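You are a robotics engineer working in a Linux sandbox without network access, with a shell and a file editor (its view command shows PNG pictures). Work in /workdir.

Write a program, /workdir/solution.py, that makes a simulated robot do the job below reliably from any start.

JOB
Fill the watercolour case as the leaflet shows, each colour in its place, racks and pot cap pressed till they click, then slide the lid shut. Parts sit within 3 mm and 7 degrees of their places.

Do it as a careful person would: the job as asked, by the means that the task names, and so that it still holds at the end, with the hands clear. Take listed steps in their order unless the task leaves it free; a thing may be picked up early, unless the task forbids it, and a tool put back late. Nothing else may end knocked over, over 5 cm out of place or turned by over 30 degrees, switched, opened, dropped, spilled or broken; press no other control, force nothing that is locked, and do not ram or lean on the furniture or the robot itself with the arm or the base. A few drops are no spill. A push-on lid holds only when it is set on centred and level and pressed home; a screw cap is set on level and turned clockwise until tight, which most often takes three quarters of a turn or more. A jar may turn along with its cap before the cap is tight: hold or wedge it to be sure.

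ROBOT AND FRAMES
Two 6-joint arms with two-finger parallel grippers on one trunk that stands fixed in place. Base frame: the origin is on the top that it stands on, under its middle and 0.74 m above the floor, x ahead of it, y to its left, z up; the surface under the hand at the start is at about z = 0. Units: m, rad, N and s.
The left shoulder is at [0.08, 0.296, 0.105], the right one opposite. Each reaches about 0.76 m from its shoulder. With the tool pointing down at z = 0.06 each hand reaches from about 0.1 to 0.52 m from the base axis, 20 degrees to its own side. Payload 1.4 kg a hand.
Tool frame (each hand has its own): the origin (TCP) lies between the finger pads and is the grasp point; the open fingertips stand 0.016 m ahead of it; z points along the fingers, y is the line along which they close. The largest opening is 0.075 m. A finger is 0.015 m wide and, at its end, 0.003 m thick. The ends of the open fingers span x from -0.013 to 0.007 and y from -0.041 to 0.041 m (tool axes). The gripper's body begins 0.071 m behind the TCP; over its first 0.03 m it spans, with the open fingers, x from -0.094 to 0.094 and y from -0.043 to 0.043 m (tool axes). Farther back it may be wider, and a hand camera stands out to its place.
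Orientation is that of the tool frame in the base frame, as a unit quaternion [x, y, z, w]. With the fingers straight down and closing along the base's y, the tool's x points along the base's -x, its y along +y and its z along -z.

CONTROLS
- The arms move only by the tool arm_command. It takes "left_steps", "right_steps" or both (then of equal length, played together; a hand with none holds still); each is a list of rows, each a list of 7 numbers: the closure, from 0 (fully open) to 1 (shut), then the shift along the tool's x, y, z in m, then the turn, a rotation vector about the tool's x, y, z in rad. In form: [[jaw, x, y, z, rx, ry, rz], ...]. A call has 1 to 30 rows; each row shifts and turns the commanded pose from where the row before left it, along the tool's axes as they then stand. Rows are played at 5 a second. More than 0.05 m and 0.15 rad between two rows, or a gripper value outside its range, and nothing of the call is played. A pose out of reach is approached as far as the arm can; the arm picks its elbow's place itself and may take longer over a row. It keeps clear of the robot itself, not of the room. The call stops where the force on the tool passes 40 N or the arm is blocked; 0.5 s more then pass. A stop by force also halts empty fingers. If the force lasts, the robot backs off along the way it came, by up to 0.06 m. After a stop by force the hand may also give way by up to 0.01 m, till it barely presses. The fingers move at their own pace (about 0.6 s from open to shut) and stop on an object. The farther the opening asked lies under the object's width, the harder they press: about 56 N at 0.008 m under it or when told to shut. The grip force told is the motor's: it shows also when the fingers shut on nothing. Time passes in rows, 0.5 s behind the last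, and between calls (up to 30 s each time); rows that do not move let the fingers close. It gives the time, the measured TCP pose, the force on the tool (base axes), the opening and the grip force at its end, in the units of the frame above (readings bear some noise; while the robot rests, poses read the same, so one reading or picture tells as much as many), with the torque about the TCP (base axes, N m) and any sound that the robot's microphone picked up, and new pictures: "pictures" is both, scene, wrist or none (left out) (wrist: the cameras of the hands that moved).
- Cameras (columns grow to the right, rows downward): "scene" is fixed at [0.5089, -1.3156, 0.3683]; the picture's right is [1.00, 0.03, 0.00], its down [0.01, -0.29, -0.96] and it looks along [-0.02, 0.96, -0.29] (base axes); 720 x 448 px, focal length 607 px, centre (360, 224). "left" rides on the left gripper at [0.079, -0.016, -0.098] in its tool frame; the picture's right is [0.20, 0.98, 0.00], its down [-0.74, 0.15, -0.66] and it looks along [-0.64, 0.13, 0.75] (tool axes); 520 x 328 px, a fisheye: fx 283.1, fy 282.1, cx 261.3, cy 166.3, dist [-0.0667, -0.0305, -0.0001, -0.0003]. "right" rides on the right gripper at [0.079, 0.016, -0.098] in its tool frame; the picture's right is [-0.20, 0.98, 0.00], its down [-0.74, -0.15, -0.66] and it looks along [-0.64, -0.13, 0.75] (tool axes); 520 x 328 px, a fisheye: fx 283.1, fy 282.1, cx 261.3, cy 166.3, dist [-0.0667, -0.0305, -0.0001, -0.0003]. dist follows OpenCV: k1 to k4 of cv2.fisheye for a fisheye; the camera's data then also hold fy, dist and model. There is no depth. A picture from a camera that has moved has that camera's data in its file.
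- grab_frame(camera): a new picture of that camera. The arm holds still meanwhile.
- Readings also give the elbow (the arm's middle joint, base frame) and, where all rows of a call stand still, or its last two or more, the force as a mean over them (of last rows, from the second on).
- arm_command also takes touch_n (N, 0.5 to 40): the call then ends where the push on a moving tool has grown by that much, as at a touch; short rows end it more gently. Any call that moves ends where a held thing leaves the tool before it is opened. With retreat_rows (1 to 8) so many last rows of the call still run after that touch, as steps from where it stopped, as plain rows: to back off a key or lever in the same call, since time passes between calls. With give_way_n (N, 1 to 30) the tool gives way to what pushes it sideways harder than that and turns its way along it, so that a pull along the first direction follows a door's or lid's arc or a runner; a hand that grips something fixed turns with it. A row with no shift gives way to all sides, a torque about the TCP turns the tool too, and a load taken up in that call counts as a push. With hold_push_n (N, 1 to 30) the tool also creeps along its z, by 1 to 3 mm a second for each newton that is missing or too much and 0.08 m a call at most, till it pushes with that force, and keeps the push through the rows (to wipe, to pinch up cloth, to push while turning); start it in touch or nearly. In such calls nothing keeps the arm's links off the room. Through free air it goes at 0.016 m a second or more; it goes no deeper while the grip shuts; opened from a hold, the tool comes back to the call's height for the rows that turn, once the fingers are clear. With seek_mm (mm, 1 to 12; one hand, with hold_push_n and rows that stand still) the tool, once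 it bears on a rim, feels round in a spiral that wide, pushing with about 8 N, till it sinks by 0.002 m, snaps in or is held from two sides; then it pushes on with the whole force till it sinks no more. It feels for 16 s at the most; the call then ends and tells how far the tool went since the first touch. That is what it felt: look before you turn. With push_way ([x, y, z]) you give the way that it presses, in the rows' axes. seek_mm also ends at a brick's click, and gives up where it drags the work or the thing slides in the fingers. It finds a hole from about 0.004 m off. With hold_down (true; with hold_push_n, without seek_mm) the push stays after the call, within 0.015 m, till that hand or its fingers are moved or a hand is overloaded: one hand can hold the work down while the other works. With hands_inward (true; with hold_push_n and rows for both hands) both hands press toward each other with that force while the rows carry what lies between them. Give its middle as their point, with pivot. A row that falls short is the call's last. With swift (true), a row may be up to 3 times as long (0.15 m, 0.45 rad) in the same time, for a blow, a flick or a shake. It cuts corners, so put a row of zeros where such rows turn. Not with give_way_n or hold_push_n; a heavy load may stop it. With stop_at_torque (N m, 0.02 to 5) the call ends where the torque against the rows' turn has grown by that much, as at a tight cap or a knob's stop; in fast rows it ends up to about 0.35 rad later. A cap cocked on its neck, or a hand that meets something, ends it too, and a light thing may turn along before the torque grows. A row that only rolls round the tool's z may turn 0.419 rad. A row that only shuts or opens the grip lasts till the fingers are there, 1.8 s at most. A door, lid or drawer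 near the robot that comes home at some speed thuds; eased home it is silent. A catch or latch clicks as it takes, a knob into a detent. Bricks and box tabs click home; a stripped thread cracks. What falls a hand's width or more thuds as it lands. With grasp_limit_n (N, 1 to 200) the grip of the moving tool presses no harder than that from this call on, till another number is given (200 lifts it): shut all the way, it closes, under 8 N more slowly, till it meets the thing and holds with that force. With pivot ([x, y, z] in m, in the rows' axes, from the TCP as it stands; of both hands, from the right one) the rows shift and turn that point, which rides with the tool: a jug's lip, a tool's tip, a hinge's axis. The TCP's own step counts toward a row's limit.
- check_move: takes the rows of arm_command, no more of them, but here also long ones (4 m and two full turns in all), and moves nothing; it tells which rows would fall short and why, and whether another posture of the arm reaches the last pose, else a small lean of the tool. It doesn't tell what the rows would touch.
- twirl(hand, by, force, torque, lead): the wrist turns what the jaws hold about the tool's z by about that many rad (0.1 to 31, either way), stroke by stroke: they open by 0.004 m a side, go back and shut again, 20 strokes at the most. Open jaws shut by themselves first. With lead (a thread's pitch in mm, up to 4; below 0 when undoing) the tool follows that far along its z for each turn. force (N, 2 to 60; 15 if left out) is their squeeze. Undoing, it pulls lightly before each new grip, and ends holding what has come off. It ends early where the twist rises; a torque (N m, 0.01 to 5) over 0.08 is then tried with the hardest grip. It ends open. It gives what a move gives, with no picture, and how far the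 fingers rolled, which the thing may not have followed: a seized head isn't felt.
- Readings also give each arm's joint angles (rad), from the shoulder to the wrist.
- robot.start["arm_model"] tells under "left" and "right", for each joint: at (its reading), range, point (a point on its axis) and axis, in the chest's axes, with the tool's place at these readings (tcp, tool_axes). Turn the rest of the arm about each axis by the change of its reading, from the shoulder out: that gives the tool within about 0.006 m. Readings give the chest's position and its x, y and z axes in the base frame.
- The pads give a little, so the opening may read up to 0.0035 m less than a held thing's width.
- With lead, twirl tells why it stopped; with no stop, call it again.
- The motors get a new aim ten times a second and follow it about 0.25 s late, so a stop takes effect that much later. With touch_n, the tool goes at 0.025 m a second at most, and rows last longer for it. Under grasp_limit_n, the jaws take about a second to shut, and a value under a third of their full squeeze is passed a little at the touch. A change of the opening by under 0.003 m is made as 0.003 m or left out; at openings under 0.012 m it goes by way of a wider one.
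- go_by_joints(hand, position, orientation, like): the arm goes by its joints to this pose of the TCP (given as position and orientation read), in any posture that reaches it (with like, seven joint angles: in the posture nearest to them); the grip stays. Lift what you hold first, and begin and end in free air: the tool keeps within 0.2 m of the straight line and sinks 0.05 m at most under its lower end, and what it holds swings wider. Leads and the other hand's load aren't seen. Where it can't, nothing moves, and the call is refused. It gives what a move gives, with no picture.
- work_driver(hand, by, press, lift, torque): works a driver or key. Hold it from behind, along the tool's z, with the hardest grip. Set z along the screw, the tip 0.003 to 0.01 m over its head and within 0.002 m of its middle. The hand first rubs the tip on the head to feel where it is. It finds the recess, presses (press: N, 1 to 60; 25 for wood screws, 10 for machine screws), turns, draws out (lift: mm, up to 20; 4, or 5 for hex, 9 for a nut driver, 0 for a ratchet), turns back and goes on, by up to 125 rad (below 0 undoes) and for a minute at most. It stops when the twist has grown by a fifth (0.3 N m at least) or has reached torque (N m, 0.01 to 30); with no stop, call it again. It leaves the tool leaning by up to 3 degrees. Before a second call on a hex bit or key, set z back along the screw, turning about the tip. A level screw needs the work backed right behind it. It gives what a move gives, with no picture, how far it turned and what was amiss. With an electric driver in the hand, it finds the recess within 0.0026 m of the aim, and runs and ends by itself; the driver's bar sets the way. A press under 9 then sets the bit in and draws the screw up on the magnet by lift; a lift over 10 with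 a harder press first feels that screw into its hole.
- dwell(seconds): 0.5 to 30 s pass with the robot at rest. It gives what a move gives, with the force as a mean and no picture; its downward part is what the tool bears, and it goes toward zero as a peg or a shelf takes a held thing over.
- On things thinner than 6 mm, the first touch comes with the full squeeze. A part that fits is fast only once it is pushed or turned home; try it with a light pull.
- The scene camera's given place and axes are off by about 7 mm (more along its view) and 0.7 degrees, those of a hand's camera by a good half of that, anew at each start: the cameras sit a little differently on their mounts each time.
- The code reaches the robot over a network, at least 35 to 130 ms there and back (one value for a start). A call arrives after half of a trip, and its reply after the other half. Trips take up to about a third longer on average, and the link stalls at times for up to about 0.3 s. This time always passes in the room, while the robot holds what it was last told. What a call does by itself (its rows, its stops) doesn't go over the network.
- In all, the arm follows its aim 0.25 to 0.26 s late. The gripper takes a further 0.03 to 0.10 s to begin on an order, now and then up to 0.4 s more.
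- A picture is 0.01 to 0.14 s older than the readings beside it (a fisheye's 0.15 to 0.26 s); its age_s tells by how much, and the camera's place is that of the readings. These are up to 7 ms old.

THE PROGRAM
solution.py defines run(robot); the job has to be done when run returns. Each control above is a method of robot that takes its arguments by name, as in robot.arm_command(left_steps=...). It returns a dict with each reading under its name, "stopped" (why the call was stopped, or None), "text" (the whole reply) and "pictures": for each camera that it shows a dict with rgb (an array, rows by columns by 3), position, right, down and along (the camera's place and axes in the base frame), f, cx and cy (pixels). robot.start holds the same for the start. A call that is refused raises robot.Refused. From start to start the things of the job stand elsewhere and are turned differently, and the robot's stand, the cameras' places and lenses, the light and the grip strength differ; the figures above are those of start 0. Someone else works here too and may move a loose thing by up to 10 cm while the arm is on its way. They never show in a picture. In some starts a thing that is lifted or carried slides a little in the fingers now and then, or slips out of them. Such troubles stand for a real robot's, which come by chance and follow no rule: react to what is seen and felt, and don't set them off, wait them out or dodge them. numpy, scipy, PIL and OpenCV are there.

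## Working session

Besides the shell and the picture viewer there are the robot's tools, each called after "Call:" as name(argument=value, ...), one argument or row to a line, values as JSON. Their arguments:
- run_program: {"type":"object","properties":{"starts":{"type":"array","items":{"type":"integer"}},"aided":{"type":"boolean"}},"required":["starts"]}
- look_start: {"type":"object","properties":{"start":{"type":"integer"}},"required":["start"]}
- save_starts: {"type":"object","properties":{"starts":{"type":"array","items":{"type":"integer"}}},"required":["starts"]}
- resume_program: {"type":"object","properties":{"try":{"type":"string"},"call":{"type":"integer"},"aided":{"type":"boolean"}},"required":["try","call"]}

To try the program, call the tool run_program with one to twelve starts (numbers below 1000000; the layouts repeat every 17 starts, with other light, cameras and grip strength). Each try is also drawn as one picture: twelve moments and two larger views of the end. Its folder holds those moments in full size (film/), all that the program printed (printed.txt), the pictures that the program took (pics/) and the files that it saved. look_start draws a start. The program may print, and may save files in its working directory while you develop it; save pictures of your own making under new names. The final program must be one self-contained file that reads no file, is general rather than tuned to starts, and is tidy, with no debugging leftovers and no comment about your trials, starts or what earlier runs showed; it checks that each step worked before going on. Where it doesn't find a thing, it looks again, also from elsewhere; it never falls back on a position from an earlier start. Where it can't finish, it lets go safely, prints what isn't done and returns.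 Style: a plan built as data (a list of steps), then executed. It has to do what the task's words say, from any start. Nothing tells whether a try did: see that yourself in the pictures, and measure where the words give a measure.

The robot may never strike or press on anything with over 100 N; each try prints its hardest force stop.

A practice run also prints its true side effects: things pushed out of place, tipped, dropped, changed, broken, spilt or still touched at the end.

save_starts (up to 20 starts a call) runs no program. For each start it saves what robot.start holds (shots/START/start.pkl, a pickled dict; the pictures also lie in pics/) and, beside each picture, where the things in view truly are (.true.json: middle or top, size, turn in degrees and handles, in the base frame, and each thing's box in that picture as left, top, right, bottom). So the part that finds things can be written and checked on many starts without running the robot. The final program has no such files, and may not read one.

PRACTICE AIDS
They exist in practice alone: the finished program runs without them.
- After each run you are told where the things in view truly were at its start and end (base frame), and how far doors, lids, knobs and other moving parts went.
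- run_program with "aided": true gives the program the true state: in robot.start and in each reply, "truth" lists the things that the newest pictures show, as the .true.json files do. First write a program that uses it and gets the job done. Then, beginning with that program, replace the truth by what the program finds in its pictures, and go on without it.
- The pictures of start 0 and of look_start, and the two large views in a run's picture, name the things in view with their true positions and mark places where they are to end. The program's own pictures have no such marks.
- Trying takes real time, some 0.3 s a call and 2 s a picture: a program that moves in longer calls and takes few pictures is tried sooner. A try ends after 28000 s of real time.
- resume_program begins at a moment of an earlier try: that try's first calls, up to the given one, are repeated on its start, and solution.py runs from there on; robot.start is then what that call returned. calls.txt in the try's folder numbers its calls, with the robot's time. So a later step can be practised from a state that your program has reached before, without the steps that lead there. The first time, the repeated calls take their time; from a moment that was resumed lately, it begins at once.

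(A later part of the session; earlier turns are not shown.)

```bash
cd /workdir && cat > t151.py <<'EOF'
# TCP error (true - read) at the start posture, in the truth frame
from t150 import *
for s in sys.argv[1:]:
    s=rundir(s).split('/')[-1];w,room,views=prep(s);calibrate(room,views);C=keep[-1];t=TR.get(int(s[-3:]),(0,0,0))
    fix=flat(t[0]*MM,t[1]*MM,t[2]*DEG)@inv(room.case.T)
    L=pickle.load(open('runs/%s/log.pkl'%s,'rb'))['log'];r0=[r for c,n,k,r in L if 'left_position' in r][0]
    print(s[-3:],'cost %.0f/%d'%(sum(min(x,60) for x in C.misfits.values()),len(C.misfits)),'yaw fix %.1f'%(yaw_of(fix)/DEG))
    for k,a in enumerate(room.arms):
        if any(v.arm is a for v in views):
            a.read(r0);true=fix@pose(a.errors[15:])@forward(a.root,a.motor+a.bend(a.motor));read=forward(a.root,a.motor)
            print('  ',a.name[0],np.round(a.errors[:6]/DEG,1),np.round(a.errors[6:9],3),'root',np.round((apply(fix,a.root+a.errors[15:])-a.root)/MM),'J d',np.round((forward(a.root,a.motor+a.bend(a.motor))-read)[:3,3]/MM),'tcp',np.round((true-read)[:3,3]/MM),'at',np.round(read[:3,3]/MM),flush=True)
EOF
(python t151.py 071_start21{2,3,4,5,6,7} > o1.txt 2>&1 &) ; python t151.py 071_start21{8,9} 071_start22{0,1,2,3} > o2.txt 2>&1; sleep 20; cat o1.txt o2.txt
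```

```text
212 cost 190/57 yaw fix 0.5
   l [-1.  -0.6  0.5 -0.8  1.  -0.5] [0.04  0.021 0.006] root [ 0. -0.  6.] J d [ 3. -1. -4.] tcp [0. 0. 2.] at [188. 631. 106.]
   r [-0.1 -0.3  0.8  2.6 -0.8  4.1] [ 0.015  0.001 -0.   ] root [11.  3.  2.] J d [-14.  -6.  -0.] tcp [-3. -0.  2.] at [ 399. -294.  121.]
213 cost 228/53 yaw fix -0.3
   l [ 0.2 -0.2  0.2  4.3  1.2  2.8] [0.018 0.012 0.   ] root [17. -1. -1.] J d [-13. -17.   2.] tcp [  6. -19.   1.] at [185. 627. 100.]
   r [ 1.3 -0.4 -1.5 -0.7 -2.9 -1.1] [ 0.016 -0.002 -0.001] root [-10.   4.  -4.] J d [9. 0. 6.] tcp [-2.  2.  1.] at [ 398. -294.  122.]
214 cost 151/39 yaw fix -0.5
   r [ 0.4 -0.1  0.9 -0.2  1.3  3.3] [-0.003  0.017  0.024] root [2. 1. 4.] J d [ 4.  3. -4.] tcp [3. 3. 0.] at [ 186. -629.  116.]
215 cost 183/54 yaw fix -0.2
   l [ 0.8  0.1 -0.5  6.9 -0.3  2.1] [ 0.006 -0.001  0.037] root [27. -1. -5.] J d [-16. -24.   5.] tcp [ 12. -25.   0.] at [185. 625.  85.]
   r [0.3 1.1 2.2 2.5 0.9 0.4] [-0.014  0.006  0.001] root [20. -3.  9.] J d [-19.   4.  -9.] tcp [ 1. -0. -0.] at [ 398. -294.  123.]
216 cost 90/40 yaw fix -0.7
   r [ 0.6  0.2 -1.1  0.8 -0.5  1.1] [-0.004  0.009  0.018] root [-1.  2. -1.] J d [ 3. -1.  4.] tcp [-2.  0.  3.] at [ 187. -630.  116.]
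217 cost 136/56 yaw fix 0.4
   l [-0.2  0.2  0.8 -1.9  0.3  3.1] [0.002 0.015 0.024] root [-5.  2.  6.] J d [ 2.  1. -6.] tcp [-5.  4. -0.] at [187. 631. 106.]
   r [ 0.5 -1.1 -0.8  0.8 -2.9  3. ] [ 0.009 -0.001 -0.   ] root [ 3.  7. -6.] J d [-0. -7.  9.] tcp [2. 2. 2.] at [ 399. -294.  122.]
218 cost 166/38 yaw fix -0.1
   r [ 0.1  0.2  0.1  0.6  0.8 -2.1] [0.012 0.    0.005] root [ 2. -3.  4.] J d [-3.  5. -2.] tcp [-0.  1.  2.] at [ 399. -293.  121.]
219 cost 72/34 yaw fix 0.0
   r [ 0.1 -0.5 -0.1  0.6 -0.6 -0.1] [0.015 0.01  0.01 ] root [1. 1. 2.] J d [-2.  1.  2.] tcp [-2.  3.  3.] at [ 187. -630.  117.]
220 cost 213/39 yaw fix 0.3
   r [ 0.1 -0.1 -1.1 -1.1  1.1  5.8] [-0.001  0.011  0.014] root [-8. -0. -2.] J d [  8. -10.   3.] tcp [  1. -10.   1.] at [ 188. -630.  116.]
221 cost 155/42 yaw fix -0.8
   r [-0.1 -0.1 -0.3  2.2  3.2  0.2] [-0.002 -0.005  0.002] root [ 7. -3. -2.] J d [ 4. 11.  1.] tcp [ 7.  6. -1.] at [ 187. -630.  117.]
222 cost 96/40 yaw fix 1.4
   r [-0.2  0.8 -1.2  4.4 -1.6  2.2] [-0.024  0.013  0.022] root [14.  1. -4.] J d [-12.   8.   6.] tcp [10. 12.  1.] at [ 186. -628.  117.]
223 cost 221/59 yaw fix -1.1
   l [-0.1 -0.1  0.6  3.1  1.4 -2.7] [0.022 0.003 0.004] root [16. -1.  3.] J d [-15.   5.  -1.] tcp [ 1. -1.  1.] at [399. 294. 113.]
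   r [ 0.7 -0.8  0.8  0.8  0.3 -4. ] [0.033 0.012 0.041] root [ 5. -3.  3.] J d [-7.  8. -2.] tcp [-2. -1.  1.] at [ 399. -293.  121.]
```

```bash
cd /workdir && sed -n 140,256p src/a_geometry.py; grep -n "\.root" src/*.py | grep -v "^src/d_arm" | cut -c1-190
```

```text
    return v / (norm(v)[..., None] + 1e-12)


def ramp(value, low, high):
    return np.clip((value - low) / (high - low), 0, 1)


def combinations(*choices):
    """Every combination of the choices, as one flat array for each."""
    return [grid.ravel() for grid in np.meshgrid(*choices, indexing="ij")]


def box_distance(points, low, high):
    """Signed distance of points from an axis-aligned box."""
    d = np.maximum(np.asarray(low) - points, points - np.asarray(high))
    return norm(np.maximum(d, 0)) + np.minimum(d.max(-1), 0)


def ball_gap(balls, others):
    """The least gap between two sets of balls (x, y, z, radius)."""
    apart = norm(balls[..., :, None, :3] - others[..., None, :, :3])
    return (apart - balls[..., :, None, 3] - others[..., None, :, 3]).min((-1, -2))


def placed(T, balls):
    centres = apply(T, balls[:, :3])
    return np.concatenate([centres, np.broadcast_to(balls[:, 3:], centres.shape[:-1] + (1,))], -1)


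DOWN = rot_y(np.pi)


# ---------------------------------------------------------------- arm kinematics
# Joints: base yaw, shoulder, elbow, wrist pitch, wrist yaw, roll; the same signs for both arms.

SHOULDER, UPPER_ARM, FOREARM, WRIST = 0.02, 0.264, (0.245, 0.06), 0.074
TOOL = np.array([0.044, 0.0, 0.1662])
JOINT_LOW = np.array([-2.58, -1.53, 0.33, -1.535, -1.53, -2.055])
JOINT_HIGH = np.array([2.58, 2.05, 3.05, 1.535, 1.53, 2.055])
JOINT_AXES = (2, 1, 1, 1, 0, 2)


def links(root, q):
    """The frames that the six joints turn, and the tool's."""
    q = np.moveaxis(q, -1, 0)
    base = pose(root) @ rot_z(q[0])
    shoulder = base @ shift(SHOULDER) @ rot_y(q[1])
    elbow = shoulder @ shift(z=UPPER_ARM) @ rot_y(q[2] - np.pi / 2)
    pitch = elbow @ shift(FOREARM[0], 0, FOREARM[1]) @ rot_y(q[3] - np.pi / 2)
    centre = pitch @ shift(z=-WRIST) @ rot_x(q[4])
    roll = centre @ rot_z(q[5])
    return base, shoulder, elbow, pitch, centre, roll, roll @ DOWN @ pose(TOOL)


def forward(root, q):
    return links(root, q)[-1]


def inverse(root, T):
    """Joint angles for a tool pose; not a number where it is too far away."""
    centre = apply(T, -TOOL) - root
    yaw = heading(centre)
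    M = rot_z(-yaw) @ T @ DOWN
    pitch = np.arctan2(M[..., 0, 2], M[..., 2, 2])
    r = norm(centre[..., :2]) - SHOULDER + WRIST * np.sin(pitch)
    z = centre[..., 2] + WRIST * np.cos(pitch)
    fore = np.hypot(*FOREARM)
    cosine = (r * r + z * z - UPPER_ARM ** 2 - fore ** 2) / (2 * UPPER_ARM * fore)
    bend = np.where(np.abs(cosine) <= 1, np.arccos(np.clip(cosine, -1, 1)), np.nan)
    shoulder = np.arctan2(r, z) - np.arctan2(fore * np.sin(bend), UPPER_ARM + fore * cosine)
    elbow = bend + np.arctan2(FOREARM[1], FOREARM[0])
    return np.stack([yaw, shoulder, elbow, pitch - shoulder - elbow + np.pi,
                     -np.arcsin(np.clip(M[..., 1, 2], -1, 1)), np.arctan2(M[..., 1, 0], M[..., 1, 1])], -1)


def twists(frames, axes, point):
    """As columns, the nudges of a point that turns about an axis of each frame give."""
    return np.array([[*np.cross(F[:3, axis], point - F[:3, 3]), *F[:3, axis]] for F, axis in zip(frames, axes)]).T


def jacobian(root, q, point):
    return twists(links(root, q), JOINT_AXES, point)


# The robot as balls (x, y, z, radius). The hand's are in the tool frame, a finger's y from its pad.
FINGER_BALLS = MM * np.array([[x, y, z, radius] for xs, y, z, radius in (
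    ((4.5, -5), 1.3, 14, 2), ((4.5, -3.5, -11.5), 2, 6, 2.5), ((4, -7, -18), 2.5, -2, 3), ((3, -11, -24.6), 3.5, -11, 4),
    ((2, -14, -30.7), 5.5, -21, 6), ((0, -19, -37.8), 8, -32, 8), ((-3, -24, -45.3), 11, -45, 11), ((-3, -65), 12, -60, 12),
    ((-83,), 12, -66, 11)) for x in xs])
BODY_BALLS = MM * np.array(
    [[x, y, -80, 12] for x in (0, -28, -56, -83) for y in (-33, 0, 33)]
    + [[-44, 0, z, 36] for z in (-112, -140, -170)] + [[x, 0, -108, 10] for x in (5, 30, 55)])
CAMERA_BALL = MM * np.array([87, 0, -107, 25])
HAND_OUTLINE = MM * np.array([[0, 0, -20, 55], [-45, 0, -80, 65], [-44, 0, -150, 42], [20, 0, -95, 50], [85, 0, -107, 40]])
UPPER_BALLS = np.array([[0, 0, z, 0.04 if z else 0.048] for z in np.linspace(0, UPPER_ARM, 7)]
                       + [[0, y, UPPER_ARM, 0.04] for y in (-0.03, 0.03)])
FORE_BALLS = np.array([[x, 0, FOREARM[1], 0.038] for x in np.linspace(0.03, FOREARM[0], 6)]
                      + [[FOREARM[0], y, FOREARM[1], 0.038] for y in (-0.03, 0.03)])
MOTOR_BALLS = np.array([[0.035, 0, -WRIST, 0.038], [0.072, 0, -WRIST, 0.04]])
PILLAR_BALLS = np.array([[0, 0, -0.09, 0.038], [0, 0, -0.06, 0.038]])
MAST_BALLS = np.array([[0, 0, 0.01, 0.056], [0, 0, 0.04, 0.057], [0, 0, 0.08, 0.041]]
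                      + [[0.004 - 0.31 * s, 0, 0.07 + 0.95 * s, 0.027] for s in np.arange(0.03, 0.75, 0.035)])
FOOT = MM * np.array([39, 103, 59])     # the box round an arm's foot that the controller keeps the hand out of


def hand_balls(side, gap):
    camera = CAMERA_BALL + (0, -0.018 * side, 0, 0)
    return np.vstack([(FINGER_BALLS + (0, gap / 2, 0, 0)) * (1, s, 1, 1) for s in (1, -1)]
                     + [BODY_BALLS, camera])


def arm_balls(root, q):
    """Balls round the pillar and upper arm, balls round the forearm and wrist, and the tool pose."""
    base, shoulder, elbow, pitch, _, _, tool = links(root, q)
    upper = np.concatenate([placed(base, PILLAR_BALLS), placed(shoulder, UPPER_BALLS)], -2)
    return upper, np.concatenate([placed(elbow, FORE_BALLS), placed(pitch, MOTOR_BALLS)], -2), tool

src/e_calibration.py:37:            joints = jacobian(view.arm.root, view.motor, T[:3, 3])
src/g_room.py:21:    J = jacobian(arm.root, q, forward(arm.root, q)[:3, 3]) * np.array([1, 1, 1, 0.15, 0.15, 0.15])[:, None]
src/g_room.py:45:        return np.vstack([MAST_BALLS, arm_balls(arm.root, q)[0], self.other(arm).balls()])
src/g_room.py:137:        boxes = boxes + [(pose(arm.root), *upright(*FOOT / MM)) for arm in self.arms] + [(np.eye(4), *upright(70, 70, 0))]
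src/g_room.py:157:        upper, fore, tool = arm_balls(arm.root, q)
src/g_room.py:190:            poses = forward(arm.root, q)
src/h_survey.py:16:        probe.T = forward(arm.root, q) @ arm.mount
src/h_survey.py:40:    reach = np.min([norm(points[:, :2] - arm.root[:2]) for arm in room.arms], 0)
src/j_grasps.py:79:    q = inverse(arm.root, np.array([tools, hover(tools, 0.012), hover(tools)]))
src/j_grasps.py:115:    reaches = np.array([norm(points[:, :2] - arm.root[:2]) for arm in arms])
src/j_grasps.py:119:            poses = pose(points) @ rot_z(heading(points - arm.root) + yaw)
src/j_grasps.py:212:                options.append((cost + grasp.cost + 3 * norm(T[:3, 3] - arm.root) - count, arm, grasp, poses[:count]))
src/j_slides.py:39:        out = (middles - arm.root)[..., :2]
src/j_slides.py:42:    near = [box_distance((middles - arm.root)[..., :2], -FOOT[:2], FOOT[:2]) for arm in room.arms] + [norm(middles[..., :2]) - 0.06]
src/j_slides.py:87:        tools = rot_z(heading(points[spot] - arm.root)) @ SLANTS
src/j_slides.py:120:    out = (apply(poses, lid_at(CASE_LENGTH)[:3, 3]) - arm.root)[..., :2]
src/k_handler.py:56:        tools = pose(point) @ rot_z(heading(point - arm.root)) @ SLANTS @ shift(z=-0.085)
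src/k_handler.py:59:        q = inverse(arm.root, tools)
src/k_handler.py:74:        return min(self.hands, key=lambda arm: abs(norm(point - arm.root) - 0.3) - 0.15 * (arm is self.busy))
src/k_handler.py:102:            return norm(arm.root[:2] - apply(bench, (-0.25, 0, 0))[:2])
src/k_handler.py:110:            own, others = (norm(points[:, :2] - arm.root[:2]) for arm in (second, main))
src/k_handler.py:127:        reaches = np.array([norm(points[:, :2] - arm.root[:2]) - 0.12 * (arm is self.busy) for arm in self.hands])
src/k_handler.py:446:        toward = unit(min(((arm.root - self.home[:3, 3]) * (1, 1, 0) for arm in self.hands), key=norm))
src/l_worker.py:90:            note("==", step.name, move.arm.name, move.last, "cost %.1f r %.2f" % (move.cost, norm(part.middle - move.arm.root * (1, 1, 0))),
src/l_worker.py:222:            q = inverse(arm.root, ways)
src/l_worker.py:256:        gaps = room.clearance(arm, inverse(arm.root, sweeps), opening, None, boxes).min(1)
src/l_worker.py:259:        bias = 0.0018 * unit((down[:3, 3] - arm.root) * (1, 1, 0))     # the hand draws in as it bears down
src/l_worker.py:302:            tools = pose(point) @ rot_z(heading(point - arm.root)) @ SLANTS
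src/l_worker.py:371:                able = arm.slack(inverse(arm.root, np.array([hover(tool_at(*station)) for station in stations]))) > 0.03
```

Call:
save_starts(
  starts=[212,213,214,215,216,217,218,219,220,221,222,223],
)

```text
shots/212: start.pkl, pics/000_scene.true.json, pics/000_right.true.json, pics/000_left.true.json
shots/213: start.pkl, pics/000_scene.true.json, pics/000_right.true.json, pics/000_left.true.json
shots/214: start.pkl, pics/000_scene.true.json, pics/000_right.true.json, pics/000_left.true.json
shots/215: start.pkl, pics/000_scene.true.json, pics/000_right.true.json, pics/000_left.true.json
shots/216: start.pkl, pics/000_scene.true.json, pics/000_right.true.json, pics/000_left.true.json
shots/217: start.pkl, pics/000_scene.true.json, pics/000_right.true.json, pics/000_left.true.json
shots/218: start.pkl, pics/000_scene.true.json, pics/000_right.true.json, pics/000_left.true.json
shots/219: start.pkl, pics/000_scene.true.json, pics/000_right.true.json, pics/000_left.true.json
shots/220: start.pkl, pics/000_scene.true.json, pics/000_right.true.json, pics/000_left.true.json
shots/221: start.pkl, pics/000_scene.true.json, pics/000_right.true.json, pics/000_left.true.json
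shots/222: start.pkl, pics/000_scene.true.json, pics/000_right.true.json, pics/000_left.true.json
shots/223: start.pkl, pics/000_scene.true.json, pics/000_right.true.json, pics/000_left.true.json
```

```bash
cd /workdir && cp -r src bak/16_src && grep -n "def posture" -A8 src/*.py; sed -n 1,60p src/g_room.py; grep -n "errors" src/*.py | cut -c1-150
```

```text
src/g_room.py:14:def posture(reach, height, tilt):
src/g_room.py-15-    """The angles that hold the tool so far out and up, tilted outward by so many degrees."""
src/g_room.py-16-    return inverse(0.105 * UP, shift(reach, 0, height) @ rot_y(-tilt * DEG) @ DOWN)
src/g_room.py-17-
src/g_room.py-18-
src/g_room.py-19-def moved(arm, q, way):
src/g_room.py-20-    """Angles near q that shift the tool by about a way."""
src/g_room.py-21-    J = jacobian(arm.root, q, forward(arm.root, q)[:3, 3]) * np.array([1, 1, 1, 0.15, 0.15, 0.15])[:, None]
src/g_room.py-22-    q = q + J.T @ np.linalg.solve(J @ J.T + 0.0005 * np.eye(6), np.r_[way, 0, 0, 0])


# ---------------------------------------------------------------- the room and ways through it

WALL = 0.17
SLATS = [((13, y - 4, 0), (113, y + 4, 14)) for y in (75, -75)]
BRUSH_RESTS = [((-57, y - 3, 0), (-39, y + 3, 13.5)) for y in (55, -48)]
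PRONGS = [((x - 2, y - 3, 0), (x + 2, y + 3, 20)) for x in (-55, -41) for y in (55, -48)]
FORKS = [((x - 3, -7.5, 0), (x + 3, 7.5, 34)) for x in (-110, 26.5)]
UPRIGHT, FOLDED, TUCKED = np.array([[0, -0.15, 1.7, 1.3, 0, 0], [0, -0.75, 2.15, 1.2, 0, 0], [0, -0.72, 1.2, 1.4, 0, 0]])
HEADROOM = 0.02


def posture(reach, height, tilt):
    """The angles that hold the tool so far out and up, tilted outward by so many degrees."""
    return inverse(0.105 * UP, shift(reach, 0, height) @ rot_y(-tilt * DEG) @ DOWN)


def moved(arm, q, way):
    """Angles near q that shift the tool by about a way."""
    J = jacobian(arm.root, q, forward(arm.root, q)[:3, 3]) * np.array([1, 1, 1, 0.15, 0.15, 0.15])[:, None]
    q = q + J.T @ np.linalg.solve(J @ J.T + 0.0005 * np.eye(6), np.r_[way, 0, 0, 0])
    return np.clip(q, JOINT_LOW + arm.bend(q) + 0.02, JOINT_HIGH + arm.bend(q) - 0.02)


class Room:
    """What is known to stand where, and how clear of it an arm stays."""

    def __init__(self, arms, bench):
        self.arms, self.bench = arms, bench
        self.leaflet, self.leaflet_doubt = bench, (0.035, 0.15)
        self.wall = WALL - 0.02     # till the bench has been measured
        self.boards, self.case, self.parts = [], None, []
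        self.mishaps = []       # the tool's poses at troubles, to be shunned
        self.phantoms = []      # the kinds and places of parts that a close look didn't find
        self.lost = []          # parts as they were last seen, that haven't turned up since
        self.carried = []       # parts that have been in a hand
        self.random = np.random.default_rng(0)

    def other(self, arm):
        return self.arms[1 - self.arms.index(arm)]

    def bodies(self, arm, q):
        """Balls round the parts of the robot that may stand in the way of an arm's camera."""
        return np.vstack([MAST_BALLS, arm_balls(arm.root, q)[0], self.other(arm).balls()])

    def look(self, arm):
        return arm.look(self.bodies(arm, arm.q))

    def put_case(self, T):
        self.case.T = level(T)
        for part in self.parts:
            if part.seat is not None:
                part.T = self.case.T @ part.seat

    def missing(self, kind):
        return kind.count - sum(part.kind is kind for part in self.parts)

    def vacant(self, part):
        """Whether a part could be where it seems to be, and not in another one or in a wall of the case."""
src/d_arm.py:22:    """An arm with what is known of its errors. Joint angles are the links' true ones unless named motor or aim."""
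src/d_arm.py:28:        self.errors = np.zeros(len(ERROR_DOUBT))
src/d_arm.py:63:        bend = np.zeros(np.shape(q)) + self.errors[OFFSETS]
src/d_arm.py:64:        bend[..., 1:4] += self.errors[SAG] * levers(q)
src/d_arm.py:80:        return nudge(self.nominal_mount, self.errors[MOUNT])
src/d_arm.py:147:        """Tell the controller the motors' aim anew, since steps add up with small errors; failing that, where they stand."""
src/e_calibration.py:15:    """Least squares for the arms' errors and the places of landmarks, which stand level, from fits in many pictures."""
src/e_calibration.py:66:            g = -H @ np.concatenate([arm.errors for arm in self.arms] + moved)
src/e_calibration.py:81:                arm.errors = arm.errors + step
src/h_survey.py:50:    """Work out the arms' errors and where the boards, the case and the leaflet stand."""
```

```bash
cd /workdir && python - <<'EOF'
from ed import *
P='''def posture(reach, height, tilt):
    """The angles that hold the tool so far out and up, tilted outward by so many degrees."""
    return inverse(0.105 * UP, shift(reach, 0, height) @ rot_y(-tilt * DEG) @ DOWN)


'''
sub('src/g_room.py',P,'')
sub('src/a_geometry.py','def twists(',P+'def twists(')
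sub('src/d_arm.py','''OFFSETS, SAG, MOUNT = slice(0, 6), slice(6, 9), slice(9, 15)
ERROR_DOUBT = np.array([0.03] + [0.05] * 5 + [0.03] * 3 + [0.004] * 3 + [0.012] * 3)
''','''OFFSETS, SAG, MOUNT, ROOT = slice(0, 6), slice(6, 9), slice(9, 15), slice(15, 18)
ERROR_DOUBT = np.array([0.03] + [0.05] * 5 + [0.03] * 3 + [0.004] * 3 + [0.012] * 3 + [0.002] * 3)
MIDWAY = posture(0.34, 0.12, 0)     # here the readings miss the tool's place by little, however they miss its turn
''')
sub('src/d_arm.py','''        self.errors = np.zeros(len(ERROR_DOUBT))
''','''        self.nominal_root, self.errors = self.root, np.zeros(len(ERROR_DOUBT))
''')
sub('src/d_arm.py','''        position = forward(self.root, motor)[:3, 3]
        J = jacobian(self.root, motor, position)[:3]
''','''        position = forward(self.nominal_root, motor)[:3, 3]
        J = jacobian(self.nominal_root, motor, position)[:3]
''')
sub('src/d_arm.py','''    def joints(self, motor, way):''','''    def correct(self, step):
        """Add a step to the errors, and place the arm's root to suit them."""
        self.errors = self.errors + step
        read, bent = forward(self.root, np.array([MIDWAY, MIDWAY + self.bend(MIDWAY)]))[:, :3, 3]
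        self.root = self.nominal_root + read - bent + self.errors[ROOT]

    def joints(self, motor, way):''')
sub('src/d_arm.py','''        upper, _, tool = arm_balls(self.root, q - self.bend(q))
        hand = placed(tool, hand_balls(self.side, gap))
        foot = (box_distance(hand[..., :3] - self.root * (1, 1, 0),''','''        upper, _, tool = arm_balls(self.nominal_root, q - self.bend(q))
        hand = placed(tool, hand_balls(self.side, gap))
        foot = (box_distance(hand[..., :3] - self.nominal_root * (1, 1, 0),''')
sub('src/d_arm.py','''            T = forward(self.root, aim)
            with suppress''','''            T = forward(self.nominal_root, aim)
            with suppress''')
sub('src/e_calibration.py','''            own[:, OFFSETS], own[:, SAG] = -joints, -joints[:, 1:4] * levers(view.motor)
''','''            own[:, OFFSETS], own[:3, ROOT] = MIDWAY_SHIFTS - joints, -np.eye(3)
            own[:, SAG] = MIDWAY_SHIFTS[:, 1:4] * levers(MIDWAY) - joints[:, 1:4] * levers(view.motor)
''')
sub('src/e_calibration.py','''

def both_parts''','''MIDWAY_SHIFTS = jacobian(0 * UP, MIDWAY, forward(0 * UP, MIDWAY)[:3, 3]) * np.repeat([1, 0], 3)[:, None]


def both_parts''')
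sub('src/e_calibration.py','arm.errors = arm.errors + step','arm.correct(step)')
sub('src/g_room.py','(pose(arm.root), *upright(*FOOT / MM))','(pose(arm.root), *upright(*FOOT / MM))')
sub('rp.py','for a in room.arms: a.errors=a.errors*0;a.gain=np.ones(3)','for a in room.arms: a.errors=np.zeros(len(lib.ERROR_DOUBT));a.gain=np.ones(3);a.root=a.nominal_root')
sub('dl.py','    return w\n','''    for a in w.arms:
        if not hasattr(a,'nominal_root'): a.nominal_root=a.root
    return w
''')
sub('dev.py','''        else:
            w = Worker(SPY)''','''            for a in w.arms:
                if not hasattr(a, 'nominal_root'): a.nominal_root = a.root
        else:
            w = Worker(SPY)''')
EOF
./build.sh; grep -n "FOOT" src/*.py | cut -c1-200; python -c "
import json;d=json.load(open('shots/215/pics/000_scene.true.json'));d=d if isinstance(d,list) else d[list(d)[0]];print(len(d));print(str(d[:2])[:600]);print(sorted(set(x['name'] for x in d)))"
```

```text
src/a_geometry.py:247:FOOT = MM * np.array([39, 103, 59])     # the box round an arm's foot that the controller keeps the hand out of
src/d_arm.py:130:        foot = (box_distance(hand[..., :3] - self.nominal_root * (1, 1, 0), -FOOT, FOOT) - hand[..., 3]).min(-1)
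src/g_room.py:132:        boxes = boxes + [(pose(arm.root), *upright(*FOOT / MM)) for arm in self.arms] + [(np.eye(4), *upright(70, 70, 0))]
src/j_slides.py:42:    near = [box_distance((middles - arm.root)[..., :2], -FOOT[:2], FOOT[:2]) for arm in room.arms] + [norm(middles[..., :2]) - 0.06]Traceback (most recent call last):
  File "<string>", line 2, in <module>
    import json;d=json.load(open('shots/215/pics/000_scene.true.json'));d=d if isinstance(d,list) else d[list(d)[0]];print(len(d));print(str(d[:2])[:600]);print(sorted(set(x['name'] for x in d)))
                                                                                                                           ~~~^^^
TypeError: object of type 'float' has no len()
```

```bash
cd /workdir && python -c "
import json;d=json.load(open('shots/215/pics/000_scene.true.json'));print(list(d));d=[v for v in d.values() if isinstance(v,list) and isinstance(v[0],dict)][0];print(len(d));print(str(d[:2])[:500]);print(sorted(set(x['name'] for x in d)))"; grep -n "def find_parts" -A32 src/i_find.py
```

```text
['time_s', 'things']
16
[{'name': 'watercolour case', 'centre': [0.297, 0.238, 0.026], 'size': [0.256, 0.15, 0.051], 'yaw': -159.0, 'tilt': 0, 'foot_top_z': [0.0, 0.051], 'box': [196, 209, 348, 297]}, {'name': 'paint pan', 'centre': [0.238, 0.6, 0.013], 'size': [0.02, 0.03, 0.014], 'yaw': 21.0, 'tilt': 0, 'foot_top_z': [0.006, 0.02], 'box': [154, 209, 166, 219]}]
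['mixing well', 'paint pan', 'rinsing pot', 'sliding lid', 'travel brush', 'watercolour case']
103:def find_parts(room, views, points, case_views=(), least=0.45):
104-    """Add to the room's parts those missing ones that the views show among the points, or in the case."""
105-    hulls = [apply(room.case.T, CASE_KIND.corners), apply(room.leaflet, MM * leaflet_corners())]
106-    views = [view.without(hulls) for view in views]
107-
108-    def plans(views, ground, points):
109-        return cache(lambda height: Mosaic(views, ground, points[:, :2].min(0), points[:, :2].max(0), height))
110-
111-    def belief(part):
112-        """A part's merit, less if it lies in an unlikely way or place, or where a close look has found none."""
113-        ups = np.abs(part.T[2, :3]) > 0.7
114-        unlikely = 0 if part.T[2, 2] > 0.7 or part.kind is BRUSH_KIND else 0.08 if ups[0] or part.kind.round else 0.15
115-        if room.case.covers(part) and not any(other.kind is part.kind and other.seat is None for other in room.carried):
116-            unlikely += 0.2
117-        misses = sum(kind is part.kind and norm(place - part.middle) < 0.012 for kind, place in room.phantoms)
118-        return merit(room, part) - unlikely - 0.07 * min(misses, 2)
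119-
120-    def rank(part):
121-        return belief(part) - 0.12 * room.case.covers(part)     # the case is full of edges that deceive
122-
123-    plan_at = plans(views, room.ground, points)
124-    floors = {z: plans(case_views, lambda points, soft, z=z: z + 0 * points[..., 0], hulls[0]) for z in MM * np.array([FLOOR + 1, 21, 28, 36])}
125-    for kinds in LOOK_ALIKES:
126-        found = []
127-        for way_up, leaning in [(k, False) for k in range(len(kinds[0].rests))] + [(0, True)]:
128-            for kind in filter(room.missing, kinds):
129-                rest, outside, inside = kind.rests[way_up], views, case_views
130-                if kind is PAN_KIND and way_up:     # with its paint hidden it looks like any white corner
131-                    white = [apply(part.T, bar) for part in room.parts for bar in WHITE_BARS.get(part.kind, ())]
132-                    outside, inside = ([view.without(white) for view in some] for some in (views, case_views))
133-                if not leaning:
134-                    places = [T for T in candidates(room, views, kind, rest, plan_at) if room.vacant(Part(kind, T))]
135-                    found += [resting_part(room, kind, T, outside) for T in places[:2 * room.missing(kind) + 8]]
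```

```bash
cd /workdir && cat > t152.py <<'EOF'
# calibration (and with P=1 the parts) against the truth
from t145 import *
import json
if os.environ.get('NOSAG'):
    def correct(self,step):
        self.errors=self.errors+step
        read,bent=forward(self.root,np.array([MIDWAY,MIDWAY+self.errors[:6]]))[:,:3,3];self.root=self.nominal_root+read-bent+self.errors[ROOT]
    Arm.correct=correct;m0=Calibration.model
    def model(self,view,landmark):
        T,J,noise=m0(self,view,landmark)
        if landmark is not None: i=18*self.arms.index(view.arm)+6;J[:,i:i+3]-=MIDWAY_SHIFTS[:,1:4]*levers(MIDWAY)
        return T,J,noise
    Calibration.model=model
if os.environ.get('RD'): lib.ERROR_DOUBT[15:]=float(os.environ['RD'])
N={'paint pan':'pan','mixing well':'well','rinsing pot':'pot','travel brush':'brush','sliding lid':'lid'}
def errs(room,th):
    c=[t for t in th if 'case' in t['name']][0];out=[]
    fix=pose(np.r_[c['centre'][:2],0]-room.case.T[:3,3])
    for t in th:
        ps=[p for p in room.parts if p.kind.name==N.get(t['name'])]
        if ps: out.append(min(norm(apply(fix,p.middle)[:2]-t['centre'][:2]) for p in ps)/MM)
    return np.sort(np.round(out).astype(int))
for s in sys.argv[1:]:
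    s=rundir(s).split('/')[-1];w,room,views=prep(s);calibrate(room,views);C=keep[-1]
    th=json.load(open('shots/%s/pics/000_scene.true.json'%s.split('start')[1]))['things'];c=[t for t in th if 'case' in t['name']][0]
    line='%s cost %3.0f/%d case %s %4.1f'%(s[-3:],sum(min(x,60) for x in C.misfits.values()),len(C.misfits),np.round(room.case.T[:2,3]/MM-np.array(c['centre'][:2])/MM).astype(int),(yaw_of(room.case.T)/DEG-c['yaw']+180)%360-180)
    line+=''.join(' %s %s'%(a.name[0],np.round(a.errors[15:]/MM,1)) for a in room.arms if any(v.arm is a for v in views))
    if os.environ.get('P'):
        find_parts(room,views,bench_points(room));line=s[-3:]+' new %s\n    old %s'%(errs(room,th),errs(loadck(s,'s1').room,th))
    print(line,flush=True)
EOF
R="$(ls -d runs/071* | sed 's/runs.//')"; (NOSAG=1 python t152.py $R > o1.txt 2>&1 &) ; python t152.py $R > o2.txt 2>&1; sleep 8; cat o1.txt; echo; cat o2.txt
```

```text
212 cost 193/57 case [1 0]  0.3 l [0.  0.1 3.5] r [-0.2 -0.   1.2]
213 cost 228/53 case [2 0]  0.0 l [ 0.  -0.7  1.8] r [-0.1  0.7  0.9]
214 cost 149/39 case [ 2 -2]  0.5 r [ 0.1 -0.   1. ]
215 cost 185/54 case [0 0] -0.2 l [-0.1 -0.2  1.7] r [ 0.   0.1 -0.6]
216 cost  91/40 case [1 0]  0.6 r [0.1 0.2 1.6]
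217 cost 135/56 case [ 0 -1] -0.2 l [-0.1 -0.2  0.3] r [-0.1  0.2  1.1]
218 cost 166/38 case [2 0] -0.4 r [0.1 0.1 1.5]
219 cost  68/34 case [3 0] -0.3 r [0.  0.1 2.7]
220 cost 214/39 case [-2  0] -0.7 r [ 0.2 -0.   0.8]
221 cost 151/41 case [ 2 -1]  0.7 r [0.1 0.1 1. ]
222 cost  97/41 case [-2 -1] -1.4 r [ 0.1 -0.  -0.5]
223 cost 222/59 case [2 0]  0.3 l [-0.2 -0.1  1.7] r [0.3 0.3 3.3]

212 cost 188/57 case [0 0]  0.2 l [0. 0. 1.] r [-0.2  0.1  1.3]
213 cost 232/53 case [1 0] -0.0 l [ 0.  -0.8  1. ] r [-0.1  0.8  1.1]
214 cost 149/39 case [ 3 -1]  0.6 r [0.1 0.1 1.2]
215 cost 185/54 case [-1  0] -0.1 l [-0.1 -0.1  2.4] r [-0.   0.  -0.5]
216 cost  91/40 case [0 0]  0.0 r [-0.1  0.1  2.5]
217 cost 135/56 case [ 0 -1] -0.3 l [-0.2 -0.3 -0.7] r [-0.   0.3  2.3]
218 cost 165/38 case [1 0] -0.4 r [0.1 0.1 1.6]
219 cost  67/34 case [2 0] -0.4 r [0.  0.2 2.7]
220 cost 214/39 case [-2  0] -0.8 r [ 0.2 -0.   0.9]
221 cost 145/41 case [ 1 -1]  0.7 r [0.1 0.1 2.2]
222 cost  99/41 case [-1 -1] -1.3 r [ 0.1 -0.   1.5]
223 cost 220/59 case [1 0]  0.3 l [-0.2 -0.2  1.1] r [0.3 0.3 1.1]
```

```bash
cd /workdir && (P=1 python t152.py 071_start21{2,3,4,5,6,7} > o1.txt 2>&1 &) ; P=1 python t152.py 071_start21{8,9} 071_start22{0,1,2,3} > o2.txt 2>&1; while pgrep -f t152 >/dev/null; do sleep 3; done; cat o1.txt o2.txt
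```

```text
212 new [0 0 1 1 1 1 1 2 2 2 2 2 2 3 4]
    old [ 5  5  5  6  6  6  7  8  8  9  9  9  9 10 11]
213 new [1 1 1 2 2 2 2 2 2 3 3 3 4 5 6]
    old [11 11 12 13 13 15 15 15 16 17 18 18 20 21 23]
214 new [2 2 3 3 3 3 4 4 4 5 6 6 6 7]
    old [2 2 3 4 4 4 4 5 5 5 6 6 7 8]
215 new [1 1 2 2 2 2 2 2 3 4 4 5 5 6 6]
    old [2 3 3 3 3 3 4 5 6 6 7 7 7 7 7]
216 new [0 1 1 1 1 1 2 2 2 3 3 3 3 4 6]
    old [1 2 2 2 3 3 3 3 3 4 4 4 5 5 6]
217 new [1 1 1 1 1 2 2 2 2 2 2 3 3 4 4]
    old [0 1 1 1 2 2 2 2 2 3 3 3 4 4 6]
218 new [1 1 2 2 2 3 3 3 3 4 4 6 6 8]
    old [0 0 1 1 2 2 2 2 2 3 3 5 5 7]
219 new [1 2 2 2 2 2 2 2 3 3 3 4 5 5 6]
    old [ 1  1  1  1  1  2  2  2  2  3  3  3  4  5 38]
220 new [  0   1   1   1   1   2   2   2   2   2   3   3   8 230]
    old [  2   2   3   3   3   3   4   4   4   4   4   5   8 232]
221 new [2 3 3 3 3 3 4 4 4 4 5 5 6 6 7]
    old [4 4 4 4 4 4 5 5 5 5 6 6 7 7 8]
222 new [3 3 5 5 5 5 6 7 7 8 8 8 9 9]
    old [2 3 4 4 4 4 5 6 6 7 7 7 8 8]
223 new [0 0 1 1 1 1 1 2 2 2 2 2 2 2 3]
    old [2 3 3 3 3 3 4 4 4 4 4 4 6 6 7]
```

```bash
cd /workdir && ./ev.sh 071_start215 80 140 | head -40; cat > t153.py <<'EOF'
# t153.py RUN calls...: later views under a replayed calibration; fit each loose part in view
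from t145 import *
s=rundir(sys.argv[1]).split('/')[-1];w,room,views=prep(s);calibrate(room,views);find_parts(room,views,bench_points(room))
old=loadck(s,'s1').room
V,L=views_of(s);R={c:rep for c,n,k,rep in L if 'left_position' in rep};ims=[]
for c in map(int,sys.argv[2:]):
    v=V[c];a=[a for a in room.arms if a.name==v.e['arm']][0];a.motor=None
    for k in sorted(R):
        if k<=c: a.read(R[k])
    im=canvas(v,1.2,.8)
    for p in old.parts: overlay(im,v,p.kind.wire,p.T,1.2,(0,0,255))
    v.tool=a.tool;v.T=a.tool@a.mount
    for p in room.parts: overlay(im,v,p.kind.wire,p.T,1.2,(0,255,0))
    cv2.putText(im,str(c),(4,16),0,.55,(0,255,255),2);ims.append(im)
sheet(ims,2)
EOF
python t153.py 071_start215 90 133 395 397
```

```text
85 STEP warm rack s1 154s
85 == warm rack left True cost 0.1 r 0.46 tilt 7>8 w 37 c 0.0
90 spot rack [0.36, 0.38] [7.8 3.7 -0.1 | -0.7 1.6 -0.2] tilt 2
90 TROUBLE warm rack the rack is not where it was t0 160s
112 search 7 views; found [(rack, (0.82)), (rack, (0.74)), (green, (0.71)), (black, (0.59)), (blue, (0.58)), (pink, (0.54))] 18
130   again [(lid, (0.92)), (brush, (0.75)), (cap, (0.92)), (well, (0.84)), (well, (0.8)), (pot, (0.78)), (teal, (0.75)), (orange, (0.7
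130 STEP warm rack
130 == warm rack left True cost 1.7 r 0.47 tilt 7>8 w 37 c 0.0
133 spot rack [0.62] [3.7 1.7 10.8 | -0.1 0.5 0.4] tilt 1
135 spot rack [0.31] [-0.4 -0.6 -0.7 | -0.4 0.4 -0.7] tilt 1
```

View /workdir/pics/a.png

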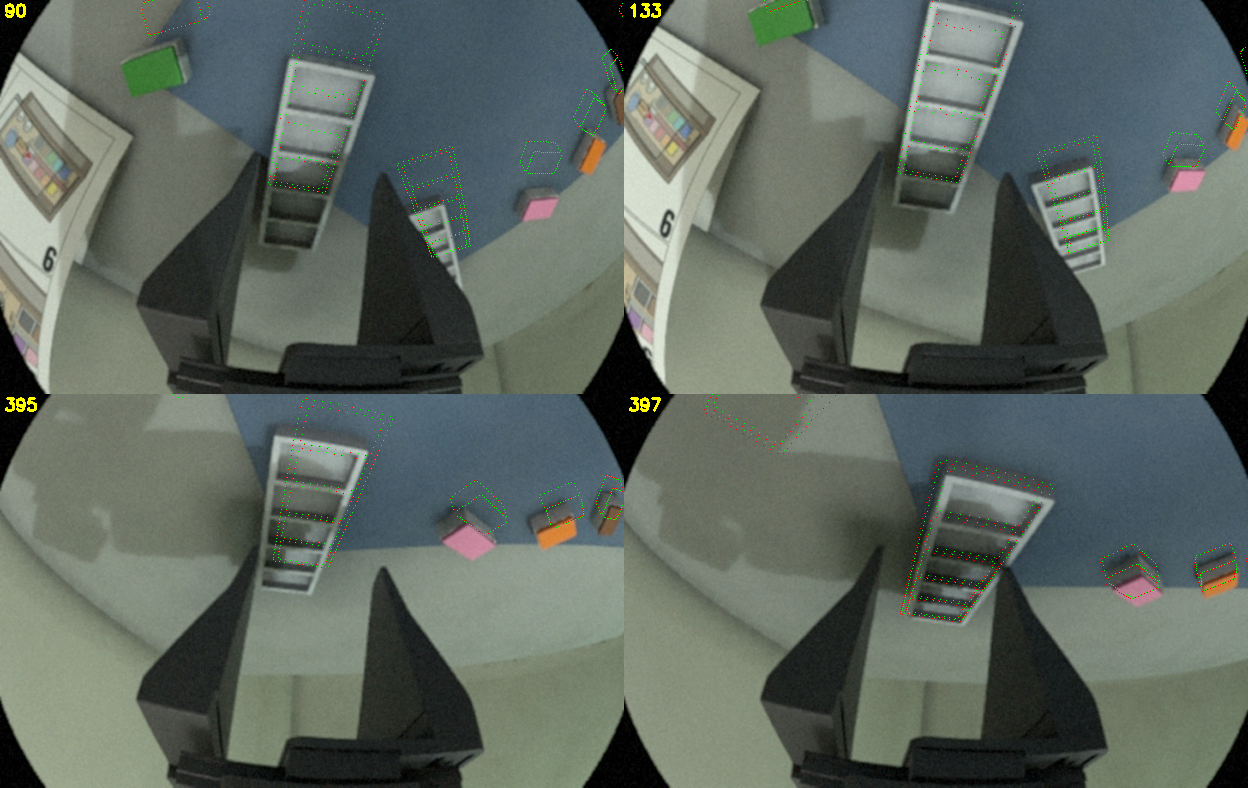

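```bash
cd /workdir && cat > t154.py <<'EOF'
from dl import *
import json,os
r=sys.argv[1];D=rundir(r);P=pickle.load(open(D+'/log.pkl','rb'));L=P['log']
np.set_printoptions(precision=3,suppress=True,linewidth=200)
for c,n,k,rep in L:
    if int(sys.argv[2])<=c<=int(sys.argv[3]):
        if n=='grab_frame': print(c,n,{a:b for a,b in rep.items()})
        else: print(c,n,k if n!='go_by_joints' else '',rep['clock'],np.array(rep['left_position']),np.array(rep['left_joint angles'])/DEG,rep['left_contact_force'],rep['stopped'],[l for l in rep['text'].split('\n') if not l.startswith(('left_','right_','chest','clock'))])
for l in P['lags']:
    if int(sys.argv[2])<=l['call']<=int(sys.argv[3]): print(l['call'],'from',l['q0']/DEG,'to',l['path'][-1]/DEG,'got',l['q']/DEG,'aim',l['aim']/DEG,'motor',l['motor']/DEG)
EOF
python t154.py 071_start215 86 93 | cut -c1-420; ls runs/071_start215/pics | sed -n 40,50p
```

```text
86 go_by_joints  133.1 [0.082 0.58  0.197] [-84.683  -8.48    0.     96.372  68.125  90.699  -2.521] [-1.0, -1.2, -1.9] None []
87 arm_command {} 137.9 [0.083 0.581 0.198] [-84.626  -8.48    0.     96.314  68.125  90.699  -2.521] [0.0, -0.5, -0.9] None ["right joints allow a turn about the tool's z of: [2.094, -2.094]"]
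88 go_by_joints  138.7 [0.083 0.581 0.198] [-84.626  -8.48    0.     96.314  68.125  90.699  -2.521] [-0.5, -1.0, -2.5] None []
89 arm_command {} 142.3 [0.491 0.531 0.086] [-27.617  51.394   0.     38.617  75.401  92.189   0.974] [-6.2, -2.2, -2.9] None ["left joints allow a turn about the tool's z of: [2.094, -2.094]"]
90 grab_frame {'stopped': None, 'text': 'taken', 'taken': ''}
91 arm_command {} 144.2 [0.499 0.535 0.097] [-27.617  51.623   0.     35.924  75.172  92.074   0.974] [1.4, 0.3, 0.9] None ["left joints allow a turn about the tool's z of: [2.094, -2.094]"]
92 go_by_joints  145.4 [0.499 0.535 0.097] [-27.502  51.394   0.     36.383  75.115  92.074   0.974] [-1.8, -1.0, -2.0] None []
93 arm_command {} 147.3 [0.466 0.602 0.196] [-35.695  33.976   0.     48.186  62.223  93.621   3.094] [2.6, 2.1, 2.7] None ["left joints allow a turn about the tool's z of: [2.094, -1.92]"]
87 from [ 47.09    4.084  88.001  83.672   5.772 -82.02 ] to [-85.944  -8.594  97.403  74.485   0.      0.   ] got [-86.141  -8.579  97.824  74.15   -0.314  -0.147] aim [-87.041 -10.409  98.049  68.983  -1.685   0.677] motor [-86.899  -9.407  97.573  69.393  -1.375  -0.404]
89 from [86.016 -8.49  97.131 74.139  0.182 -0.262] to [29.129 51.833 38.786 82.044  0.874  2.403] got [28.955 51.529 39.451 81.119  1.656  3.009] aim [27.436 52.649 36.99  77.219  2.231  1.159] motor [27.556 51.417 38.623 75.392  2.168  0.98 ]
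91 from [28.955 51.529 39.451 81.119  1.656  3.009] to [28.954 51.668 36.915 83.176  1.656  3.002] got [28.955 51.701 36.754 81.132  1.656  3.009] aim [27.436 52.502 35.08  78.387  2.231  1.152] motor [27.577 51.586 35.925 75.202  2.061  0.977]
93 from [28.906 51.612 37.121 81.082  1.656  3.009] to [36.468 35.157 49.355 68.488  3.018  5.054] got [36.747 34.194 48.957 68.325  3.127  5.119] aim [35.757 33.326 49.42  61.216  4.375  3.784] motor [35.749 33.986 48.185 62.216  3.639  3.089]
063_left.png
066_left.json
066_left.png
070_left.json
070_left.png
074_left.json
074_left.png
080_right.json
080_right.png
084_right.json
084_right.png
```

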